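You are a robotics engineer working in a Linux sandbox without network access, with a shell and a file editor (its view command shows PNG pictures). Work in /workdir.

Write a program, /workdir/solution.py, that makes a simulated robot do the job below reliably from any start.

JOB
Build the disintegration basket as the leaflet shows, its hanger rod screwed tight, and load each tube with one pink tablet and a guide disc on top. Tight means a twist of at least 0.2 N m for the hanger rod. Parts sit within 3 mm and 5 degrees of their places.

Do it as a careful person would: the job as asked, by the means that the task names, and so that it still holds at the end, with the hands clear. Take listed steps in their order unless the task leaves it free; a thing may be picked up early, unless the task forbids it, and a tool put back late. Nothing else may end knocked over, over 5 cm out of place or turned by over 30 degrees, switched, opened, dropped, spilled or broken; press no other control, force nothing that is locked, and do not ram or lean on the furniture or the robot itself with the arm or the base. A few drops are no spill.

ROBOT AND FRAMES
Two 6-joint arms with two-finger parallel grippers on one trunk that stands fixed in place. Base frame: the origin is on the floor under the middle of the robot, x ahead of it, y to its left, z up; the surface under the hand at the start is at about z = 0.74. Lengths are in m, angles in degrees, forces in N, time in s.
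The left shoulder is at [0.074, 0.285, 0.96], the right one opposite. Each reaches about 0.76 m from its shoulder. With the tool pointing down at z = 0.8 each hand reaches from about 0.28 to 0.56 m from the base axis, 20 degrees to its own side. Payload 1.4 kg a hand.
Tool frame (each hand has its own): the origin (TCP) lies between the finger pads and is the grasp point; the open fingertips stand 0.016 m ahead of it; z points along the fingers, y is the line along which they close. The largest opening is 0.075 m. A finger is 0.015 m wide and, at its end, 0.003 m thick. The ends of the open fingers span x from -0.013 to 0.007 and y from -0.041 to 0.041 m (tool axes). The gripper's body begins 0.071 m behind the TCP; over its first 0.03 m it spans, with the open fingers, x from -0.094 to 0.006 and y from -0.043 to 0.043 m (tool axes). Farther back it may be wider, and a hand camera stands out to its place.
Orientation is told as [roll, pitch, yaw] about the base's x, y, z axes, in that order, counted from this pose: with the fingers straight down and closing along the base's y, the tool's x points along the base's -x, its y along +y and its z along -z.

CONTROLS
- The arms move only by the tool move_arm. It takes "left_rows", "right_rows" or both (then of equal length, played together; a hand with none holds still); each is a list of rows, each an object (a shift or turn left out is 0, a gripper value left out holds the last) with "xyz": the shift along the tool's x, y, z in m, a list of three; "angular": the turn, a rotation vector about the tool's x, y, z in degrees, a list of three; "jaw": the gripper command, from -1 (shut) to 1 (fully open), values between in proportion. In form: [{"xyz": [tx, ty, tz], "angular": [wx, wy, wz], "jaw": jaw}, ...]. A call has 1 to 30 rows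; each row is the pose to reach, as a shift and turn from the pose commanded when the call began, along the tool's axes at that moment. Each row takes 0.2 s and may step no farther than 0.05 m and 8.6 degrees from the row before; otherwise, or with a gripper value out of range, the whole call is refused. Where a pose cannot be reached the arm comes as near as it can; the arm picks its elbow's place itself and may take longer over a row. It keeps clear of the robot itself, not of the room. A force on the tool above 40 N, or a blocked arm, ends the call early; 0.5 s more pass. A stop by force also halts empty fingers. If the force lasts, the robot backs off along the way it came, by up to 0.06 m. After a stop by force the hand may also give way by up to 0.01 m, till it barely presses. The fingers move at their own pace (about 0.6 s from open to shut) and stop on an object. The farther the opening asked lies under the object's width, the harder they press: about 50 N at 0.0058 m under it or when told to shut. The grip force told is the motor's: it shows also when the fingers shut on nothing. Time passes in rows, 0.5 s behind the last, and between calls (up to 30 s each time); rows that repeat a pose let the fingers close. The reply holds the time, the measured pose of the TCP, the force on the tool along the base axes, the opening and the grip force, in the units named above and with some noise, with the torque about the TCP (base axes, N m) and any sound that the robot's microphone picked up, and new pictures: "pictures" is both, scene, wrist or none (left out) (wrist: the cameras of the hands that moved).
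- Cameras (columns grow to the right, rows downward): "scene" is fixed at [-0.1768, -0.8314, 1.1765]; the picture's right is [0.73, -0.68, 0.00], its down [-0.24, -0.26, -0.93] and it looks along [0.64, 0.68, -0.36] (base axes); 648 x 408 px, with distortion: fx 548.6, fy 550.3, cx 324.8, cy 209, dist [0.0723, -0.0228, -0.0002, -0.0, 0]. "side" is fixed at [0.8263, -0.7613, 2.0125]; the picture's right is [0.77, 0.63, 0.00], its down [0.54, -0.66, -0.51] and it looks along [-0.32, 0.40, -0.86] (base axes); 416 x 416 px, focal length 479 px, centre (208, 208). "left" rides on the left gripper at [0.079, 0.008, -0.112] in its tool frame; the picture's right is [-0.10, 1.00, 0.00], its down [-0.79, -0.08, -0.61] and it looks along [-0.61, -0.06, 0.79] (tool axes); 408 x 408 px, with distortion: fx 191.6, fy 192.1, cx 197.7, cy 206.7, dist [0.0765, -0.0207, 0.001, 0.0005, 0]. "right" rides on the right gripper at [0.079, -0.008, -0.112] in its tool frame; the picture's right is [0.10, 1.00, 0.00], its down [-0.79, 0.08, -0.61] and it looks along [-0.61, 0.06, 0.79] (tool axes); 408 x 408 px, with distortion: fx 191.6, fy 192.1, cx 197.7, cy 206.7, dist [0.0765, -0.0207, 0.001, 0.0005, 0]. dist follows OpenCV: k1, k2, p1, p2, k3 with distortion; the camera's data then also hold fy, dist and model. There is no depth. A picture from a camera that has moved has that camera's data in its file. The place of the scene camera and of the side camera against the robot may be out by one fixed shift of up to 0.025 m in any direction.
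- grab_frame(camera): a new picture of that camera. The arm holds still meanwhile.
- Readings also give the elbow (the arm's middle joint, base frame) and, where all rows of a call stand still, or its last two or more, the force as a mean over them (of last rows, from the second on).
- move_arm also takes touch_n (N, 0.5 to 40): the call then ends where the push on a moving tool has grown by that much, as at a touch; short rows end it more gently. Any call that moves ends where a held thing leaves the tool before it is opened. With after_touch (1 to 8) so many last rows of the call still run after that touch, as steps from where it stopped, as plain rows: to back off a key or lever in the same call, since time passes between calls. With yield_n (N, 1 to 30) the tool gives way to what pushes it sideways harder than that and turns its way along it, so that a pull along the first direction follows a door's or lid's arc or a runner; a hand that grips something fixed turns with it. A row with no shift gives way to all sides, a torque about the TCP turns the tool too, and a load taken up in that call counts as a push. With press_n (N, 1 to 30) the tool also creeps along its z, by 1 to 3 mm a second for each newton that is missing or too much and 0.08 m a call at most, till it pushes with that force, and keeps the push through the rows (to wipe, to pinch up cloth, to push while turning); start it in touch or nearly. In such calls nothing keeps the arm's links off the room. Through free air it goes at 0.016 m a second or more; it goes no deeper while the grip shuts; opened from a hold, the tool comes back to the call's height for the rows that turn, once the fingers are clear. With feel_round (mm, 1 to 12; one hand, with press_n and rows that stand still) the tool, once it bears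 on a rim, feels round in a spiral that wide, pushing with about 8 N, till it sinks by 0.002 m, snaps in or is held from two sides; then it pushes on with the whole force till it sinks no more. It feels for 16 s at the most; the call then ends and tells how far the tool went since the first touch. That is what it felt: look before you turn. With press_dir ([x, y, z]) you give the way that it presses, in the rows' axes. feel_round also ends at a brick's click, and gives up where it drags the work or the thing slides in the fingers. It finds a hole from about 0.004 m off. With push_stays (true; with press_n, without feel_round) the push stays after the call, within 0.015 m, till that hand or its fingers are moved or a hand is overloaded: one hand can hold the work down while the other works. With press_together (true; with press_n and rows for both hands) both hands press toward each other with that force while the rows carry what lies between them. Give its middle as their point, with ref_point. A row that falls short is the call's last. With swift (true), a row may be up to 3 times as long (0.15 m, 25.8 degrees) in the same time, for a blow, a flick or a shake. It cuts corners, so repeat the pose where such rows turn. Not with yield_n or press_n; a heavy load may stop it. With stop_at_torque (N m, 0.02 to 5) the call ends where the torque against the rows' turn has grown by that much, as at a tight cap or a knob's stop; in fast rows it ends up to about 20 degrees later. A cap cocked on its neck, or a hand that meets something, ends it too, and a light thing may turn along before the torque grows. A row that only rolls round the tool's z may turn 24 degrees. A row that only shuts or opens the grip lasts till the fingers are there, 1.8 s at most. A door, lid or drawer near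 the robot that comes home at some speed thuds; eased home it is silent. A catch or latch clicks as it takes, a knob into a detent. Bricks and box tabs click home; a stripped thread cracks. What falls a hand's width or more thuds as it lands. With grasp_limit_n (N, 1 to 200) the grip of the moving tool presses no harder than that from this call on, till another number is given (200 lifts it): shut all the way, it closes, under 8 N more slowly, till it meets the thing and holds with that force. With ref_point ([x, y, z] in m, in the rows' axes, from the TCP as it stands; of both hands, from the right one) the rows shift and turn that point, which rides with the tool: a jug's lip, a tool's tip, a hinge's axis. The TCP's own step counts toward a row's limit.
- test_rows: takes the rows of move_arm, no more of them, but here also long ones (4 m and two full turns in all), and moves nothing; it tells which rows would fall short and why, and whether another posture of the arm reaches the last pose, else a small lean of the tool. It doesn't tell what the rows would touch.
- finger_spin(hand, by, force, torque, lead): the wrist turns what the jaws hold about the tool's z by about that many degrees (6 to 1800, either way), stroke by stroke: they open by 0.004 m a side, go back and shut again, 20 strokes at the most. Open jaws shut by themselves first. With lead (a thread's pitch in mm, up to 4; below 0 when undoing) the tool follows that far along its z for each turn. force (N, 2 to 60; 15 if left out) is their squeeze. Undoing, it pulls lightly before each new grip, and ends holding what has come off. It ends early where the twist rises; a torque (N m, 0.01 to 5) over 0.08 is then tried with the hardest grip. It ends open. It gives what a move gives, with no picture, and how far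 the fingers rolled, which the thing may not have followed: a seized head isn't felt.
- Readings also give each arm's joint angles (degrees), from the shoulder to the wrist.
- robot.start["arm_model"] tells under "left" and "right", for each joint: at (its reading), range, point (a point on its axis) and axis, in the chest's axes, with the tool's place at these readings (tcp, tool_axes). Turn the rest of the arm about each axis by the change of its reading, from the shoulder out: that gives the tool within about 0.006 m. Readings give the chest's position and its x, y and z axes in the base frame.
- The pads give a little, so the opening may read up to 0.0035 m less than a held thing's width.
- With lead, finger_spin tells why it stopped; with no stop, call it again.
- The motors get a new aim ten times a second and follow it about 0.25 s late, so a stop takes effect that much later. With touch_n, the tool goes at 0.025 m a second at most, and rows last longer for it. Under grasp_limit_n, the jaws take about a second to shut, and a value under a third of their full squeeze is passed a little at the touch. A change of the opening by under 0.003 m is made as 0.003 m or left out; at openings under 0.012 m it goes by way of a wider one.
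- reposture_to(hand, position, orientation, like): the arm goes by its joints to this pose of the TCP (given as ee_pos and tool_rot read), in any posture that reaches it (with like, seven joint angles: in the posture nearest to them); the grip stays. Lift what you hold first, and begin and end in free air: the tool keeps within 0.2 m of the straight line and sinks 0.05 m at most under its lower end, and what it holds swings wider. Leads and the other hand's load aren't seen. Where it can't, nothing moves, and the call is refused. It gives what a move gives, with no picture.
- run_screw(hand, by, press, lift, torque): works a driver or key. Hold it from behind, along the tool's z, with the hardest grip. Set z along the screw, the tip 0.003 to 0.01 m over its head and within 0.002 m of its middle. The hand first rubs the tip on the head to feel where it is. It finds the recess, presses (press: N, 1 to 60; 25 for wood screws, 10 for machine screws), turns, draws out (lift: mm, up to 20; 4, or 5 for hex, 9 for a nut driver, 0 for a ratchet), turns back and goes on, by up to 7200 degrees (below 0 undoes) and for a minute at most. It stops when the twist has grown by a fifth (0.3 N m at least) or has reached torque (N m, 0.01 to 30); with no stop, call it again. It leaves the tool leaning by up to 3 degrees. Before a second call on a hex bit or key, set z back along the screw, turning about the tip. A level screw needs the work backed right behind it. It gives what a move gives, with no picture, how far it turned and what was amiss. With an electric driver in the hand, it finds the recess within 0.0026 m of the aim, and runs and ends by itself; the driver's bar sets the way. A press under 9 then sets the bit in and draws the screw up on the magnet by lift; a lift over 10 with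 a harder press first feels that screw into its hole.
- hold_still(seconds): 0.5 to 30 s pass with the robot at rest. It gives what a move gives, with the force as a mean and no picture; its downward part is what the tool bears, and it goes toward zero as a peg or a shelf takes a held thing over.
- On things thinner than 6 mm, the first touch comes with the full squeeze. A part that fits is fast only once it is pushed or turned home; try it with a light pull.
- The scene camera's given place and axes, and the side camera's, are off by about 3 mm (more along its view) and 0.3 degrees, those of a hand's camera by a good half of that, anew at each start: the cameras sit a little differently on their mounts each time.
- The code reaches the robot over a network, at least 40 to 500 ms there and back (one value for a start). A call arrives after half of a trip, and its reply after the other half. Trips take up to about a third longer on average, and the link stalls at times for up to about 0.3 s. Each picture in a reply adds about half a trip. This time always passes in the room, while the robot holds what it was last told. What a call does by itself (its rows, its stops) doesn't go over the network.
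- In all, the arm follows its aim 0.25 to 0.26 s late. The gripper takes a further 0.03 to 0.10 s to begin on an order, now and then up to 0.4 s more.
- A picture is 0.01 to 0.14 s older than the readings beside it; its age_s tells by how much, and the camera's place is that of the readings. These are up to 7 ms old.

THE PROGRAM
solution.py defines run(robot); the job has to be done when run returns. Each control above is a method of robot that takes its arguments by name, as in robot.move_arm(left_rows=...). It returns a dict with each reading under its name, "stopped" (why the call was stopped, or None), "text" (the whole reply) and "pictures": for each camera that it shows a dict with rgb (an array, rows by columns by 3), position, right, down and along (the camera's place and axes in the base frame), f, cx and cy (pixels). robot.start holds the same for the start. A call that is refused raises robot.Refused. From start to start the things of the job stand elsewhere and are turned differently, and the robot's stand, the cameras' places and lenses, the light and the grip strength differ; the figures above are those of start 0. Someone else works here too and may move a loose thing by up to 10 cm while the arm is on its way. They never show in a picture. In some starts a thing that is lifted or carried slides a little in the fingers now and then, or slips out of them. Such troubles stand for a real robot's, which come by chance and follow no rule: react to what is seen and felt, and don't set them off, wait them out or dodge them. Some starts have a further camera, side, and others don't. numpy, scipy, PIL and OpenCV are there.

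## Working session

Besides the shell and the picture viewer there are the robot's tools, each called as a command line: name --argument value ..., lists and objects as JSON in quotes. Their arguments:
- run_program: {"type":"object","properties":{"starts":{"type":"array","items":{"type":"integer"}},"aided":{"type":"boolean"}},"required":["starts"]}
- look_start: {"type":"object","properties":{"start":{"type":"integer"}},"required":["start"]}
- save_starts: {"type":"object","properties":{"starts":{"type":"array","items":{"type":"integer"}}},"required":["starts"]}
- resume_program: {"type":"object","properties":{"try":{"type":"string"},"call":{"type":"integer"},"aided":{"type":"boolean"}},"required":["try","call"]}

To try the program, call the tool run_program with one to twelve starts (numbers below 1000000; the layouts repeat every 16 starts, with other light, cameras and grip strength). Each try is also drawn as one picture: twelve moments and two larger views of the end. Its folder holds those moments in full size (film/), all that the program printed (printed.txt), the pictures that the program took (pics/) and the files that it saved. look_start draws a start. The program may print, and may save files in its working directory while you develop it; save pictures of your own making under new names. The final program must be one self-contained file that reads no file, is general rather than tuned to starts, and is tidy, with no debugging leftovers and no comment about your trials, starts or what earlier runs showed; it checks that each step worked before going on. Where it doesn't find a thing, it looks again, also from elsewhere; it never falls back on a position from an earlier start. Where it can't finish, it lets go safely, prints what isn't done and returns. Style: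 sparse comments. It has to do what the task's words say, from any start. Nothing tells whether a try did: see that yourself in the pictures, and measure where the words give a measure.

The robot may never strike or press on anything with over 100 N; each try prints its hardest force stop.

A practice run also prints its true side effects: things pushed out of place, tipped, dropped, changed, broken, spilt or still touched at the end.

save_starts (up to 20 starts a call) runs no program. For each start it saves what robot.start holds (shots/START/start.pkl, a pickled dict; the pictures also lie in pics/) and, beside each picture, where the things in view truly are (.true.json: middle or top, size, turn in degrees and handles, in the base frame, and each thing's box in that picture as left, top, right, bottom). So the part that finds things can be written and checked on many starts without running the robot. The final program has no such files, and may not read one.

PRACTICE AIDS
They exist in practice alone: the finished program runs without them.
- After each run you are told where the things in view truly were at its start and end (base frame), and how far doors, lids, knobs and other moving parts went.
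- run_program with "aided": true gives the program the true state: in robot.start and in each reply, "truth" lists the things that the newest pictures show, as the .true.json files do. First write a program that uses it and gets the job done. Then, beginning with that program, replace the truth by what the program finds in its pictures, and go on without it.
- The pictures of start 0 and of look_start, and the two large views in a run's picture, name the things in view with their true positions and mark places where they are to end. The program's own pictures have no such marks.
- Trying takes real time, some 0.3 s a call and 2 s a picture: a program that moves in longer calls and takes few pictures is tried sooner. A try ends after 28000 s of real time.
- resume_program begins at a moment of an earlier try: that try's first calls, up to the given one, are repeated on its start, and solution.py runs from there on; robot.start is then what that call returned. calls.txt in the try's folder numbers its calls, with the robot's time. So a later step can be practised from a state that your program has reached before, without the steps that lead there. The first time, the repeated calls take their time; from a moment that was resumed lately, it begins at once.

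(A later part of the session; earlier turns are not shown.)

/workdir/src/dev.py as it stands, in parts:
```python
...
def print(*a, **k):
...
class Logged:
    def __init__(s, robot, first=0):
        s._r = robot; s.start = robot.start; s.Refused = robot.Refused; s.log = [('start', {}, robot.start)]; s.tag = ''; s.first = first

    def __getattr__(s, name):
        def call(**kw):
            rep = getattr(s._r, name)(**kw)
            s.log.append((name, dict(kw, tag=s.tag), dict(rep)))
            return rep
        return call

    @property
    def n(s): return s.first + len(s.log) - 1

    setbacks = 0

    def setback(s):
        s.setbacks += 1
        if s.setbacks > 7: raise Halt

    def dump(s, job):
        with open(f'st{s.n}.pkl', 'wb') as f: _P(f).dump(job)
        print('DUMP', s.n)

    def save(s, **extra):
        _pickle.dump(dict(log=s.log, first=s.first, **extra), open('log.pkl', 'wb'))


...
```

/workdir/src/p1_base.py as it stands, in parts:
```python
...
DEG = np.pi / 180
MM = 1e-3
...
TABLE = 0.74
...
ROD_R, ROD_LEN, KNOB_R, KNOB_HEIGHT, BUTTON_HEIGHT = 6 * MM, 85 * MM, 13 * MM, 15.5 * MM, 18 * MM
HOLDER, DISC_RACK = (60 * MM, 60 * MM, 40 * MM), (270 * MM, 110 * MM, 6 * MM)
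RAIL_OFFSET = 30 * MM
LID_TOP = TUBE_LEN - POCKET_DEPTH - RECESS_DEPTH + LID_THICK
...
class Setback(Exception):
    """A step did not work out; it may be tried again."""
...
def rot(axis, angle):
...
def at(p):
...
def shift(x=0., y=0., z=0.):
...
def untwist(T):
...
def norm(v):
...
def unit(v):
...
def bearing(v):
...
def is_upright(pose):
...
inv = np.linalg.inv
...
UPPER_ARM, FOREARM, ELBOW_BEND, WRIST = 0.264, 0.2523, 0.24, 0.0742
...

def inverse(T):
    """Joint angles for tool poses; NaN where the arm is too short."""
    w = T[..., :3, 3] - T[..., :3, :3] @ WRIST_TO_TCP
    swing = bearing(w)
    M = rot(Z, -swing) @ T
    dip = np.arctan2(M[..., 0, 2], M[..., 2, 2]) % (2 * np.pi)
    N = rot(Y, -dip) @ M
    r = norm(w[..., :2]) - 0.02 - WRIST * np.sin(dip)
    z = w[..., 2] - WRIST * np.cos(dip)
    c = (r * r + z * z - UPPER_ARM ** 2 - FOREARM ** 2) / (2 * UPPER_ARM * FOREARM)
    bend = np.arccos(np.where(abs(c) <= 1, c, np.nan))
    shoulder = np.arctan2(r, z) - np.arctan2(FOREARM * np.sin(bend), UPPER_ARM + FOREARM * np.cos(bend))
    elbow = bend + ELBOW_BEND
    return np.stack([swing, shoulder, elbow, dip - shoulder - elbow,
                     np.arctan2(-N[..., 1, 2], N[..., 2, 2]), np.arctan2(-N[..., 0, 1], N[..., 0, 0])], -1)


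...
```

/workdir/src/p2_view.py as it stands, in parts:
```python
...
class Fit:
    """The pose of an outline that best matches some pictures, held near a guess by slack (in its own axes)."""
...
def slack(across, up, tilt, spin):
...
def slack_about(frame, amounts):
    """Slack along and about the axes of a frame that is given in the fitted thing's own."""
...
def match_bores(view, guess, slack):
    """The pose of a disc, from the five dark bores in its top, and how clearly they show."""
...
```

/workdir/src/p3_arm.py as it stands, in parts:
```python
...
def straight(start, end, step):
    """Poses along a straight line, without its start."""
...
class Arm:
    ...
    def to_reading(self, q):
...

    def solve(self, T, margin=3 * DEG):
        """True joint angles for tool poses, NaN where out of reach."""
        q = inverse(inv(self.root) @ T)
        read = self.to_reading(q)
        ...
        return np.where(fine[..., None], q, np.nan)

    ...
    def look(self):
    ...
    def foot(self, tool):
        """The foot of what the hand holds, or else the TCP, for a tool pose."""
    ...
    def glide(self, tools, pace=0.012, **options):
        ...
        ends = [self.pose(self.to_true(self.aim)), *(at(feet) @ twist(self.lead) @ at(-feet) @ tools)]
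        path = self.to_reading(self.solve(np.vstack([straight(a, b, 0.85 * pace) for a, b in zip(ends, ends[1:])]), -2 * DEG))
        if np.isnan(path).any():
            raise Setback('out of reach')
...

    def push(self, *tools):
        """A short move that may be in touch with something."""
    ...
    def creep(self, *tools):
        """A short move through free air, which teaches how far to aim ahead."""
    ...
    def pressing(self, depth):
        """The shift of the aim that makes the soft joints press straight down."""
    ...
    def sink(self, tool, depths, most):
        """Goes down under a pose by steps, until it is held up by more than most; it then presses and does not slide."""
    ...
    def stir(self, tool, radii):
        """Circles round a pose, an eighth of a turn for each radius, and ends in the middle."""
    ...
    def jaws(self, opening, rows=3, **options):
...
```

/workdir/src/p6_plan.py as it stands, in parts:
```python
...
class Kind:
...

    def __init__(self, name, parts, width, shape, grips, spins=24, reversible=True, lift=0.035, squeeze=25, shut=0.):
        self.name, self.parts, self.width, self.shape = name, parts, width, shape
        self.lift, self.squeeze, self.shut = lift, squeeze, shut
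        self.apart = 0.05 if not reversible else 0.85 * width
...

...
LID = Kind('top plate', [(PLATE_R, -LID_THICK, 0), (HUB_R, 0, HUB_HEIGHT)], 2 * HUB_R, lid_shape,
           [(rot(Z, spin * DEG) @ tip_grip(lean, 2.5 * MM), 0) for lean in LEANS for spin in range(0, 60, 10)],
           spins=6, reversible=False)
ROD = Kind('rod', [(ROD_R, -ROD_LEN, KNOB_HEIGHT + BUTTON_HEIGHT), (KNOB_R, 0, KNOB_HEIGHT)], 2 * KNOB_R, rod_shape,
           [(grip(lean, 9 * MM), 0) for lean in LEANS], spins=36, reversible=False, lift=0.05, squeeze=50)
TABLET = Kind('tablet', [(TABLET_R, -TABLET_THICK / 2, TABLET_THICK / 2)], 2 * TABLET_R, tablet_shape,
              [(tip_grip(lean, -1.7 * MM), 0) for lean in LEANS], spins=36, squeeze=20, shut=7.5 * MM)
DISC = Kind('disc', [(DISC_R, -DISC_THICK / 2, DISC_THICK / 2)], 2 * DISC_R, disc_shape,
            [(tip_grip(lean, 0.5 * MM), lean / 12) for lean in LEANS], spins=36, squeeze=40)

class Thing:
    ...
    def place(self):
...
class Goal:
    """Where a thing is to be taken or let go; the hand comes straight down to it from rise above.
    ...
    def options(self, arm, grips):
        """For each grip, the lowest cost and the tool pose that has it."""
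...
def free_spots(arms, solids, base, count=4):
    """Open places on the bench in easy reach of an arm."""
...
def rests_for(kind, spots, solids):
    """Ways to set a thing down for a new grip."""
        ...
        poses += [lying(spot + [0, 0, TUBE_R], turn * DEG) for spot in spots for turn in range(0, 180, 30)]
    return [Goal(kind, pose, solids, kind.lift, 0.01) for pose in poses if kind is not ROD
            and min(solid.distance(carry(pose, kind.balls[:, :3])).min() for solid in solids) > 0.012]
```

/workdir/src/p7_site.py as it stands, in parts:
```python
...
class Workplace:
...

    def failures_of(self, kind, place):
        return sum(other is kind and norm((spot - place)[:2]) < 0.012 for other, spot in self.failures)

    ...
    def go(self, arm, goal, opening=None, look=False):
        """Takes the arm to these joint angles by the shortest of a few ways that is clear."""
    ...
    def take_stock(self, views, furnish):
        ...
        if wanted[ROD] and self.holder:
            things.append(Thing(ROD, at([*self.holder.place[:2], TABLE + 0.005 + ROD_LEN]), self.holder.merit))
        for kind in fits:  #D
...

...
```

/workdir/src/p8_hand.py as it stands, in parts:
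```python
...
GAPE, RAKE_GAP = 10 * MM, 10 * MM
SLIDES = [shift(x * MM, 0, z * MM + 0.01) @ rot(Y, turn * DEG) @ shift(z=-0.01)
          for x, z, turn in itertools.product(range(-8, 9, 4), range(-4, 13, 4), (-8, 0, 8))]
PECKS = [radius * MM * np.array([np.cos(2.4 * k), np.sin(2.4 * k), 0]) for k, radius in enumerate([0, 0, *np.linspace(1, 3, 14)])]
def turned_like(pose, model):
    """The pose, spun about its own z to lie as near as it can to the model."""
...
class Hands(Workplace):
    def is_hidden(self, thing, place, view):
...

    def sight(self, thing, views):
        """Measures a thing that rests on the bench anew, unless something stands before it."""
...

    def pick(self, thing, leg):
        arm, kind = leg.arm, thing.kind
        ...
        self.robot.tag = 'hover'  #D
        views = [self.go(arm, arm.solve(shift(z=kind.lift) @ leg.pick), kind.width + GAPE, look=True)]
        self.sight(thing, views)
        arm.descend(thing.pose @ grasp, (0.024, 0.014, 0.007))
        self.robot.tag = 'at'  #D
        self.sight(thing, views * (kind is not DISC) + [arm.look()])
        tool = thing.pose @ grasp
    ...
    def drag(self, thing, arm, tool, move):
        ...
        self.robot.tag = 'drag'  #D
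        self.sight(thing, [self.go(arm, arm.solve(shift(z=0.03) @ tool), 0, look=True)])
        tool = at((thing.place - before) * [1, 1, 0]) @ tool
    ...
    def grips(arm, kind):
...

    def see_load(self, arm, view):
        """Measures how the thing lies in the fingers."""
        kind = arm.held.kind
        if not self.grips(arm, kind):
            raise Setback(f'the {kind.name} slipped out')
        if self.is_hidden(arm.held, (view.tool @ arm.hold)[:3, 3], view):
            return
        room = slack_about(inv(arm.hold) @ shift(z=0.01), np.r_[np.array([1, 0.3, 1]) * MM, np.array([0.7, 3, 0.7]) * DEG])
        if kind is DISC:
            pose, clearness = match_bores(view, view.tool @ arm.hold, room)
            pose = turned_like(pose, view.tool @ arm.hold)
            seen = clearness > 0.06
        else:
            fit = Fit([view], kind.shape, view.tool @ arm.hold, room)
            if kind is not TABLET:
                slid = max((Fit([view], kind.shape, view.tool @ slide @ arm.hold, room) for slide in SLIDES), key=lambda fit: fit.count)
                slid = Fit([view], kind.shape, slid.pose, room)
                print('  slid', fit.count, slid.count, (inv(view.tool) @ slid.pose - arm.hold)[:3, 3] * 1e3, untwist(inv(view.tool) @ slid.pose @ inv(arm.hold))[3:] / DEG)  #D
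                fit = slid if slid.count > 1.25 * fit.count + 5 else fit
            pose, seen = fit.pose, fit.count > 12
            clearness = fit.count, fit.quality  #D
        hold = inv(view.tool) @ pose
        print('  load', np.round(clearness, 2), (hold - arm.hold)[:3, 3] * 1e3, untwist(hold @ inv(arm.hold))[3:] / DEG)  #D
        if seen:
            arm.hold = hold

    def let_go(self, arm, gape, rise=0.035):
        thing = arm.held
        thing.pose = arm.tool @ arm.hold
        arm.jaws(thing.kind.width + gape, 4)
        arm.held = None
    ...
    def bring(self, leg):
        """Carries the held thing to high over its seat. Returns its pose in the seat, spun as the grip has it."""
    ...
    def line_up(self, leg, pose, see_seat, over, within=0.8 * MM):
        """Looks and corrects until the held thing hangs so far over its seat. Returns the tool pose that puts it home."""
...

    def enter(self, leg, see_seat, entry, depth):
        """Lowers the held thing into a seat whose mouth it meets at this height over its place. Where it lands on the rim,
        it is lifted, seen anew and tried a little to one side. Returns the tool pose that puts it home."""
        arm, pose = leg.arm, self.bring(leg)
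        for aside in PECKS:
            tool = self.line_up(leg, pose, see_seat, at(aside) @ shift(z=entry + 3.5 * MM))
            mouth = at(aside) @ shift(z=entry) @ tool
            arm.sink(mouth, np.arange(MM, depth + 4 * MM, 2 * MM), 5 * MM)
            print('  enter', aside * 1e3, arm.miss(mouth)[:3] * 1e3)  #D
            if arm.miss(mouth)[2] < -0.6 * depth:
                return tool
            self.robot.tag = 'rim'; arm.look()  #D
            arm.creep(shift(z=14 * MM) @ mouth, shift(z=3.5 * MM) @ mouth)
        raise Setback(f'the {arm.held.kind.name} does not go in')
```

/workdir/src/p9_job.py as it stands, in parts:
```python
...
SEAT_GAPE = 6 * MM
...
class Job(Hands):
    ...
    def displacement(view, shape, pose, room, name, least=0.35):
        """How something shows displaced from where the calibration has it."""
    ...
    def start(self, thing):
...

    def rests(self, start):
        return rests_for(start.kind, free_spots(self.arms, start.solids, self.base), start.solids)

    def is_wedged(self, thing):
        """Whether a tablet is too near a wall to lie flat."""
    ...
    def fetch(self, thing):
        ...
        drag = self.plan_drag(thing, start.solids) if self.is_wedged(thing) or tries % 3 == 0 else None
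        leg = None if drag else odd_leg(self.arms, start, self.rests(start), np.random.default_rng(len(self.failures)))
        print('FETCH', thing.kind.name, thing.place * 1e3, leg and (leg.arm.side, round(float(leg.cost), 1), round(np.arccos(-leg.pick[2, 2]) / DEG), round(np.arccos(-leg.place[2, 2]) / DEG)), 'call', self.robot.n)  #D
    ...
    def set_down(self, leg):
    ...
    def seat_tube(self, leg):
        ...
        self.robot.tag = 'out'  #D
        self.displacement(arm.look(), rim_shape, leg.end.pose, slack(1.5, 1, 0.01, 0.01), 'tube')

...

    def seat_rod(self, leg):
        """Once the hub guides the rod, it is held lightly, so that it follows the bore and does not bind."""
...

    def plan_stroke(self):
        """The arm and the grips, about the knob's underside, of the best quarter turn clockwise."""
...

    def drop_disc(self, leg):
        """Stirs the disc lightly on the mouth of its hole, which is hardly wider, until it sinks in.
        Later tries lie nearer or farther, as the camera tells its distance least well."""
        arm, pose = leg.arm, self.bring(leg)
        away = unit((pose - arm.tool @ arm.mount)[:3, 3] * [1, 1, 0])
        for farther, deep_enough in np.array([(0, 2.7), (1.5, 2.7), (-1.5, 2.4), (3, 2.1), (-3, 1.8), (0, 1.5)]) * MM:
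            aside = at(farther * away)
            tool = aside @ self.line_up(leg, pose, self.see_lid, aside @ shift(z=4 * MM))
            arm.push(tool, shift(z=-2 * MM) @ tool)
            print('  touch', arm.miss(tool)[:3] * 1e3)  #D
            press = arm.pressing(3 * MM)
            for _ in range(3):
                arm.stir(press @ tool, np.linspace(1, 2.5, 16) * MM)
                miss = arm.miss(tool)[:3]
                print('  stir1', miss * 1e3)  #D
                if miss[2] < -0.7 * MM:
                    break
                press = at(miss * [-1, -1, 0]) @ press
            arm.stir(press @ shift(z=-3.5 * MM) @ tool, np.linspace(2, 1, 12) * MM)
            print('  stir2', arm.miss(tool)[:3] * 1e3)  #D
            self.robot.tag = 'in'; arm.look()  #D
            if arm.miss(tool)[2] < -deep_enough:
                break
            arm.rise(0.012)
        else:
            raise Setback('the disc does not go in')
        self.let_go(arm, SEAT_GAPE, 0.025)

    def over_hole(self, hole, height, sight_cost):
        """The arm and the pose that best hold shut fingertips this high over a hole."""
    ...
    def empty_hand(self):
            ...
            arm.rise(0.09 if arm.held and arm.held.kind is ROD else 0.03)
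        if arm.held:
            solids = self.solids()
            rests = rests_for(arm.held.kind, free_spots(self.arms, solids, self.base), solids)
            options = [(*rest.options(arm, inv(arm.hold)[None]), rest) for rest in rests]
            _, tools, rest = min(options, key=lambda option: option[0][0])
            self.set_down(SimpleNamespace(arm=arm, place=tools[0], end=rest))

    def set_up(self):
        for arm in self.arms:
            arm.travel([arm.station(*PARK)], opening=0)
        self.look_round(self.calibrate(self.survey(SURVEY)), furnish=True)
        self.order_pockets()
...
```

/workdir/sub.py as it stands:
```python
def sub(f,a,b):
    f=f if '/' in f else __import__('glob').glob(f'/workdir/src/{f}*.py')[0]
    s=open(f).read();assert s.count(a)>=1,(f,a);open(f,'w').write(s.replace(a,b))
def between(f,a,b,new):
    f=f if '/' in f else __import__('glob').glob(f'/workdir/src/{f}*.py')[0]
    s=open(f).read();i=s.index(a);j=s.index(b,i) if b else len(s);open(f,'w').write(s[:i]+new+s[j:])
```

```bash
cd /workdir && cat > e.py <<'E'
from sub import *
# reach clip
sub('p1_base', '''def inverse(T):
    """Joint angles for tool poses; NaN where the arm is too short."""''', '''def inverse(T, stretch=0.):
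    """Joint angles for tool poses; NaN where the arm is too short by more than stretch."""''')
sub('p1_base', """    c = (r * r + z * z - UPPER_ARM ** 2 - FOREARM ** 2) / (2 * UPPER_ARM * FOREARM)
""", """    reach = np.hypot(r, z)
    reach -= np.clip(reach - 0.999 * (UPPER_ARM + FOREARM), 0, stretch)
    c = (reach ** 2 - UPPER_ARM ** 2 - FOREARM ** 2) / (2 * UPPER_ARM * FOREARM)
""")
sub('p3_arm', "def solve(self, T, margin=3 * DEG):", "def solve(self, T, margin=3 * DEG, stretch=0.):")
sub('p3_arm', "q = inverse(inv(self.root) @ T)", "q = inverse(inv(self.root) @ T, stretch)")
sub('p3_arm', """        path = self.to_reading(self.solve(np.vstack([straight(a, b, 0.85 * pace) for a, b in zip(ends, ends[1:])]), -2 * DEG))
""", """        line = np.vstack([straight(a, b, 0.85 * pace) for a, b in zip(ends, ends[1:])])
        path = self.to_reading(self.solve(line, -2 * DEG, 15 * MM))
""")

between('p8_hand', "SLIDES =", "PECKS =", "")
between('p8_hand', "    def sight(self, thing", "    def pick(", '''    def sight(self, thing, view):
        """Measures a resting thing anew. The size of a small thing tells its distance badly, so it is taken
        to lie on its line of sight, as near as can be to where it was."""
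        kind = thing.kind
        if self.is_hidden(thing, thing.place, view):
            print('  sight hidden')  #D
            return
        spin = 4 if kind is LID or not is_upright(thing.pose) else 0.01
        fit = Fit([view], kind.shape, thing.pose, slack_about(inv(thing.pose) @ at(thing.place), slack(3, 1.5, 0.3, spin)), (6, 4, 3, 2, 1.5))
        ray, moved = unit(fit.place - view.eye), fit.place - thing.place
        across = max(1.3 * MM, norm(np.cross(ray, moved)))
        weights = ray / np.array([across, across, 1.2 * MM]) ** 2
        back = (weights @ moved) / (weights @ ray) * (kind is not LID)
        print('  sight', kind.name, round(fit.quality, 2), fit.count, (moved - back * ray) * 1e3, round(back * 1e3, 1))  #D
        if fit.quality > (0.2 if kind is ROD else 0.3):
            thing.pose = at(-back * ray) @ fit.pose
        elif self.failures_of(kind, thing.place) % 2:
            self.loose.remove(thing)
            raise Setback(f'the {kind.name} is not where it was')

''')
sub('p8_hand', """        views = [self.go(arm, arm.solve(shift(z=kind.lift) @ leg.pick), kind.width + GAPE, look=True)]
        self.sight(thing, views)
""", """        self.sight(thing, self.go(arm, arm.solve(shift(z=kind.lift) @ leg.pick), kind.width + GAPE, look=True))
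""")
sub('p8_hand', "self.sight(thing, views * (kind is not DISC) + [arm.look()])", "self.sight(thing, arm.look())")
sub('p8_hand', "self.sight(thing, [self.go(arm, arm.solve(shift(z=0.03) @ tool), 0, look=True)])", "self.sight(thing, self.go(arm, arm.solve(shift(z=0.03) @ tool), 0, look=True))")
between('p8_hand', "    def see_load(", "    def let_go", '''    def see_load(self, arm, view):
        """Measures how the thing lies in the fingers, where it may have slid up or down, or turned."""
        kind, guess = arm.held.kind, view.tool @ arm.hold
        if not self.grips(arm, kind):
            raise Setback(f'the {kind.name} slipped out')
        if self.is_hidden(arm.held, guess[:3, 3], view):
            return
        pinch = view.tool @ shift(z=0.01)
        level = at(pinch[:3, 3]) @ rot(Z, bearing(pinch[:3, 1]) - np.pi / 2)
        room = slack_about(inv(guess) @ level, [kind.depth_slack, 0.3 * MM, 1.2 * MM, 0.7 * DEG, 3 * DEG, 0.7 * DEG])
        if kind is DISC:
            pose, clearness = match_bores(view, guess, room)
            pose, seen = turned_like(pose, guess), clearness > 0.06
        else:
            fit = Fit([view], kind.shape, guess, room)
            if kind is not TABLET:
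                slides = [level @ shift(z=rise * MM) @ rot(Y, turn * DEG) @ inv(level) @ guess
                          for rise in range(-24, 7, 3) for turn in (-7, 0, 7)]
                slid = max((Fit([view], kind.shape, slide, room) for slide in slides), key=lambda fit: fit.count)
                slid = Fit([view], kind.shape, slid.pose, room)
                print('  slid', fit.count, slid.count, (slid.pose - guess)[:3, 3] * 1e3, untwist(inv(view.tool) @ slid.pose @ inv(arm.hold))[3:] / DEG)  #D
                fit = slid if slid.count > 1.25 * fit.count + 5 else fit
            pose, seen = fit.pose, fit.count > 12
            clearness = fit.count, fit.quality  #D
        hold = inv(view.tool) @ pose
        print('  load', np.round(clearness, 2), (pose - guess)[:3, 3] * 1e3, untwist(hold @ inv(arm.hold))[3:] / DEG)  #D
        if seen:
            arm.hold = hold

''')
between('p8_hand', "    def enter(", None, '''    def enter(self, leg, see_seat, entry, depth):
        """Lowers the held thing into a seat whose mouth it meets at this height over its place. Where it lands on the rim,
        which also tells how far it is from the camera, it is tried a little to one side. Returns the tool pose that puts it home."""
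        arm, pose = leg.arm, self.bring(leg)
        for aside in PECKS:
            tool = self.line_up(leg, pose, see_seat, at(aside) @ shift(z=entry + 3.5 * MM))
            mouth, home = at(aside) @ shift(z=entry) @ tool, tool @ arm.hold
            level = arm.foot(mouth)[2]
            arm.sink(mouth, np.arange(MM, depth + 4 * MM, 2 * MM), 5 * MM)
            print('  enter', aside * 1e3, arm.miss(mouth)[:3] * 1e3)  #D
            self.robot.tag = 'rim'  #D
            view = arm.look()
            self.see_load(arm, view)
            sunk = level - arm.foot(arm.tool)[2]
            print('  sunk', round(sunk * 1e3, 1))  #D
            if sunk > 0.6 * depth:
                return home @ inv(arm.hold)
            ray = view.eye - arm.foot(arm.tool)
            arm.hold = inv(arm.tool) @ at(ray / ray[2] * (sunk - np.clip(sunk, -MM, 1.3 * MM))) @ arm.tool @ arm.hold
            arm.creep(shift(z=14 * MM) @ mouth, shift(z=3.5 * MM) @ mouth)
        raise Setback(f'the {arm.held.kind.name} does not go in')
''')
sub('p6_plan', "lift=0.035, squeeze=25, shut=0.):", "lift=0.035, squeeze=25, shut=0.,\n                 depth_slack=0.15 * MM):")
sub('p6_plan', "self.lift, self.squeeze, self.shut = lift, squeeze, shut", "self.lift, self.squeeze, self.shut, self.depth_slack = lift, squeeze, shut, depth_slack")
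sub('p6_plan', "spins=6, reversible=False)", "spins=6, reversible=False, depth_slack=MM)")
sub('p6_plan', "spins=36, squeeze=40)", "spins=36, squeeze=40, depth_slack=0.6 * MM)")
sub('p6_plan', """for pose in poses if kind is not ROD
            and min(""", """for pose in poses
            if min(""")

sub('p9_job', "slack(1.5, 1, 0.01, 0.01), 'tube')", "slack(1.5, 1, 0.01, 0.01), 'tube', 0.5)")
between('p9_job', "    def seat_rod(", "    def plan_stroke", '''    def lower_rod(self, leg, see_seat, entry):
        """Once the bore guides the rod, it is held lightly, so that it follows and does not bind."""
        arm = leg.arm
        tool = self.enter(leg, see_seat, entry, 8 * MM)
        arm.jaws(0, grasp_limit_n=10)
        height = arm.miss(tool)[2]
        arm.sink(shift(z=height) @ tool, np.linspace(0, height, 9)[1:], 7 * MM)
        print('  stud', arm.miss(tool)[:3] * 1e3, arm.reply[arm.side + '_finger_force'])  #D
        self.let_go(arm, GAPE, 0.03)

    def seat_rod(self, leg):
        self.lower_rod(leg, self.see_lid, ROD_LEN - 4 * MM)
        self.robot.tag = 'out'  #D
        self.displacement(leg.arm.look(), rod_shape, leg.end.pose, slack(1, 3, 0.3, 0.01), 'rod', 0.2)

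''')
between('p9_job', "    def rests(self, start):", "    def is_wedged", '''    def rests(self, kind, solids):
        return [] if kind is ROD else rests_for(kind, free_spots(self.arms, solids, self.base), solids)

''')
sub('p9_job', "self.rests(start)", "self.rests(start.kind, start.solids)")
between('p9_job', "        if arm.held:\n            solids = self.solids()", "    def set_up", '''        if arm.held:
            kind, solids = arm.held.kind, self.solids()
            rests = self.rests(kind, solids) or [Goal(ROD, self.rod_in_holder, solids, ROD.lift, GAPE)]
            _, tools, rest = min(((*rest.options(arm, inv(arm.hold)[None]), rest) for rest in rests), key=lambda option: option[0][0])
            leg = SimpleNamespace(arm=arm, place=tools[0], end=rest)
            if kind is ROD:
                self.lower_rod(leg, lambda view: np.eye(4), HOLDER[2] - HOLDER_FLOOR)
            else:
                self.set_down(leg)

''')
sub('p7_site', "Thing(ROD, at([*self.holder.place[:2], TABLE + 0.005 + ROD_LEN]), self.holder.merit)", "Thing(ROD, self.rod_in_holder, self.holder.merit)")
sub('p7_site', "    def failures_of(", '''    @property
    def rod_in_holder(self):
        return at([*self.holder.place[:2], TABLE + HOLDER_FLOOR + ROD_LEN])

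    def failures_of(''')
sub('p1_base', "RAIL_OFFSET = 30 * MM", "HOLDER_FLOOR, RAIL_OFFSET = 5 * MM, 30 * MM")
between('p9_job', "    def drop_disc", "    def over_hole", '''    def drop_disc(self, leg):
        """Stirs the disc lightly on the mouth of its hole, which is hardly wider, until it sinks in.
        Later tries lie nearer or farther, as the camera tells its distance least well."""
        arm, pose = leg.arm, self.bring(leg)
        away, on_top = unit((pose - arm.tool @ arm.mount)[:3, 3] * [1, 1, 0]), 0.3 * MM
        for farther in np.array([0, 1.5, -1.5, 3, -3, 0, 1.5, -1.5]) * MM:
            aside = at(farther * away)
            tool = aside @ self.line_up(leg, pose, self.see_lid, aside @ shift(z=4 * MM))
            arm.push(tool, shift(z=-2 * MM) @ tool)
            print('  touch', arm.miss(tool)[:3] * 1e3)  #D
            press = arm.pressing(3 * MM)
            for _ in range(3):
                arm.stir(press @ tool, np.linspace(1, 2.5, 16) * MM)
                miss = arm.miss(tool)[:3]
                print('  stir1', miss * 1e3)  #D
                on_top = max(on_top, miss[2])
                if miss[2] < on_top - 1.2 * MM:
                    break
                press = at(miss * [-1, -1, 0]) @ press
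            arm.stir(press @ shift(z=-3.5 * MM) @ tool, np.linspace(2, 1, 12) * MM)
            print('  stir2', arm.miss(tool)[:3] * 1e3)  #D
            self.robot.tag = 'in'; arm.look()  #D
            if arm.miss(tool)[2] < on_top - 2.3 * MM:
                self.let_go(arm, SEAT_GAPE, 0.025)
                return
            arm.rise(0.012)
        raise Setback('the disc does not go in')

''')
E
python3 e.py && python3 build.py dev && grep -E "^DISC|touch|stir" runs/035_start69/dbg.txt | sed 's/\[ */[/g;s/ \+/ /g' | awk '/^DISC/{printf "\n%s",$2} /touch/{printf " | t%.1f",$4+0} /stir1/{printf " %.1f",$4+0} /stir2/{printf " >%.1f",$4+0}'; grep -E "^DISC|touch|stir" runs/035_start55/dbg.txt | sed 's/\[ */[/g;s/ \+/ /g' | awk '/^DISC/{printf "\n%s",$2} /touch/{printf " | t%.1f",$4+0} /stir1/{printf " %.1f",$4+0} /stir2/{printf " >%.1f",$4+0}'
```

```text
2 | t1.6 1.5 1.4 1.2 >1.2 | t1.9 1.9 1.7 1.4 >1.5 | t1.4 1.0 0.9 -0.2 >-1.1 | t2.6 2.6 2.6 2.5 >2.1 | t2.2 -0.9 >-1.3 | t2.5 2.5 2.4 2.4 >2.2
1 | t0.9 -4.6 >-5.8
2 | t0.0 -0.5 -0.8 >-1.6 | t1.3 1.4 1.3 0.6 >-0.8 | t-0.2 -3.2 >-3.8
3 | t-1.7 -1.9 >-2.3 | t-1.4 -3.2 >-5.0
5 | t-1.4 -1.6 >-2.3 | t0.5 0.4 -2.0 >-2.2 | t1.4 -2.4 >-2.4 | t0.7 0.7 0.6 0.4 >0.5 | t-1.2 -1.5 >-2.8
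4 | t-0.9 -1.0 >-1.3 | t-1.3 -1.1 >-1.2 | t2.0 -1.2 >-1.4 | t0.8 -0.8 >-0.7 | t4.4 2.1 1.9 2.2 >2.0 | t0.1 -1.2 >-1.4
1 | t-1.0 -2.0 >-2.1 | t-0.0 -2.1 >-2.1 | t-1.4 -2.4 >-2.6
2 | t-0.9 -2.8 >-3.8
0 | t-1.2 -1.6 >-2.0 | t0.7 -2.6 >-2.8
3 | t-1.2 2.7 -0.0 1.9 >-2.2 | t0.7 0.5 0.1 0.6 >0.1 | t-0.3 0.2 2.9 1.7 >-2.1
4 | t-1.4 -4.5 >-5.4
5 | t-0.5 -1.8 >-1.6 | t1.2 1.0 1.1 1.1 >0.8 | t0.2 -1.5 >-1.7 | t0.9 0.9 1.0 0.8 >0.7 | t-0.5 -2.0 >-2.4
3 | t0.7 -1.9 >-2.3 | t-0.1 -0.7 -0.9 >-0.8 | t1.1 1.4 -0.4 -0.5 >-2.9
```

```bash
cd /workdir && ls && wc -l src/*.py && cat build.py && cat s.sh g.sh
```

```text
build.py
cache.py
dev
e.py
err0.py
fing.py
fite.py
fitk.py
fitp.py
fitp2.py
fitt.py
fr.py
g.sh
maps.py
mont.py
off.py
pics
runs
s.sh
shots
solution.py
src
src_bak1
src_bak2
src_bak3
src_bak4
src_bak5
src_bak6
src_bak7
start0
sub.py
t.py
t1.py
t10.py
t11.py
t12.py
t13.py
t14.py
t15.py
t16.py
t17.py
t18.py
t19.py
t2.py
t20.py
t21.py
t22.py
t23.py
t24.py
t25.py
t26.py
t27.py
t28.py
t29.py
t3.py
t30.py
t31.py
t32.py
t33.py
t34.py
t35.py
t36.py
t37.py
t38.py
t39.py
t4.py
t40.py
t41.py
t42.py
t43.py
t44.py
t45.py
t46.py
t47.py
t48.py
t49.py
t5.py
t50.py
t50b.py
t51.py
t52.py
t53.py
t54.py
t55.py
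t56.py
t57.py
t58.py
t59.py
t6.py
t60.py
t61.py
t62.py
t63.py
t64.py
t65.py
t66.py
t67.py
t68.py
t69.py
t7.py
t70.py
t71.py
t72.py
t73.py
t74.py
t75.py
t76.py
t8.py
t9.py
up.py
v
    77 src/dev.py
   192 src/p1_base.py
   308 src/p2_view.py
   212 src/p3_arm.py
    98 src/p4_calib.py
   200 src/p5_find.py
   253 src/p6_plan.py
   236 src/p7_site.py
   218 src/p8_hand.py
   410 src/p9_job.py
     8 src/x_1.py
    20 src/x_2.py
    36 src/x_3.py
    36 src/x_4.py
    21 src/x_5.py
    39 src/x_cal.py
     8 src/x_rod.py
    20 src/x_survey.py
    10 src/z_run.py
  2402 total
import sys,glob,re,base64
# build.py final | dev [x_name] [run:call]
parts=sorted(glob.glob('src/p[0-9]*.py'))
final=sys.argv[1]=='final'
extra=['src/z_run.py'] if final else ['src/dev.py']+['src/'+a+'.py' for a in sys.argv[1:] if a.startswith('x_')]
s=''.join(open(f).read() for f in parts+extra)
if final: s=''.join(l for l in s.splitlines(True) if not l.rstrip().endswith('#D'))
for a in sys.argv[1:]:
    if ':' in a:
        r,c=a.split(':');f=glob.glob(f'runs/{r}*/st{c}.pkl')[-1]
        s+=f'\nRESUME = ({c}, {base64.b64encode(open(f,"rb").read())!r})\n'
open('solution.py','w').write(s)
compile(s,'solution.py','exec')
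#!/bin/bash
# s.sh run [pattern]: short log
grep -E "${2:-^[A-Z][A-Z]|^[a-z]}" runs/$1/dbg.txt | grep -v "^DUMP" | cut -c1-${3:-170}
#!/bin/bash
# g.sh run [from-regex]: compact debug log
sed 's/ \+/ /g' runs/$1/dbg.txt | awk -v p="${2:-.}" '$0~p{on=1} on{ if ($1=="glide") {sub(/\] lead.*/,"]"); print substr($0,1,60)} else print substr($0,1,120)}'
```

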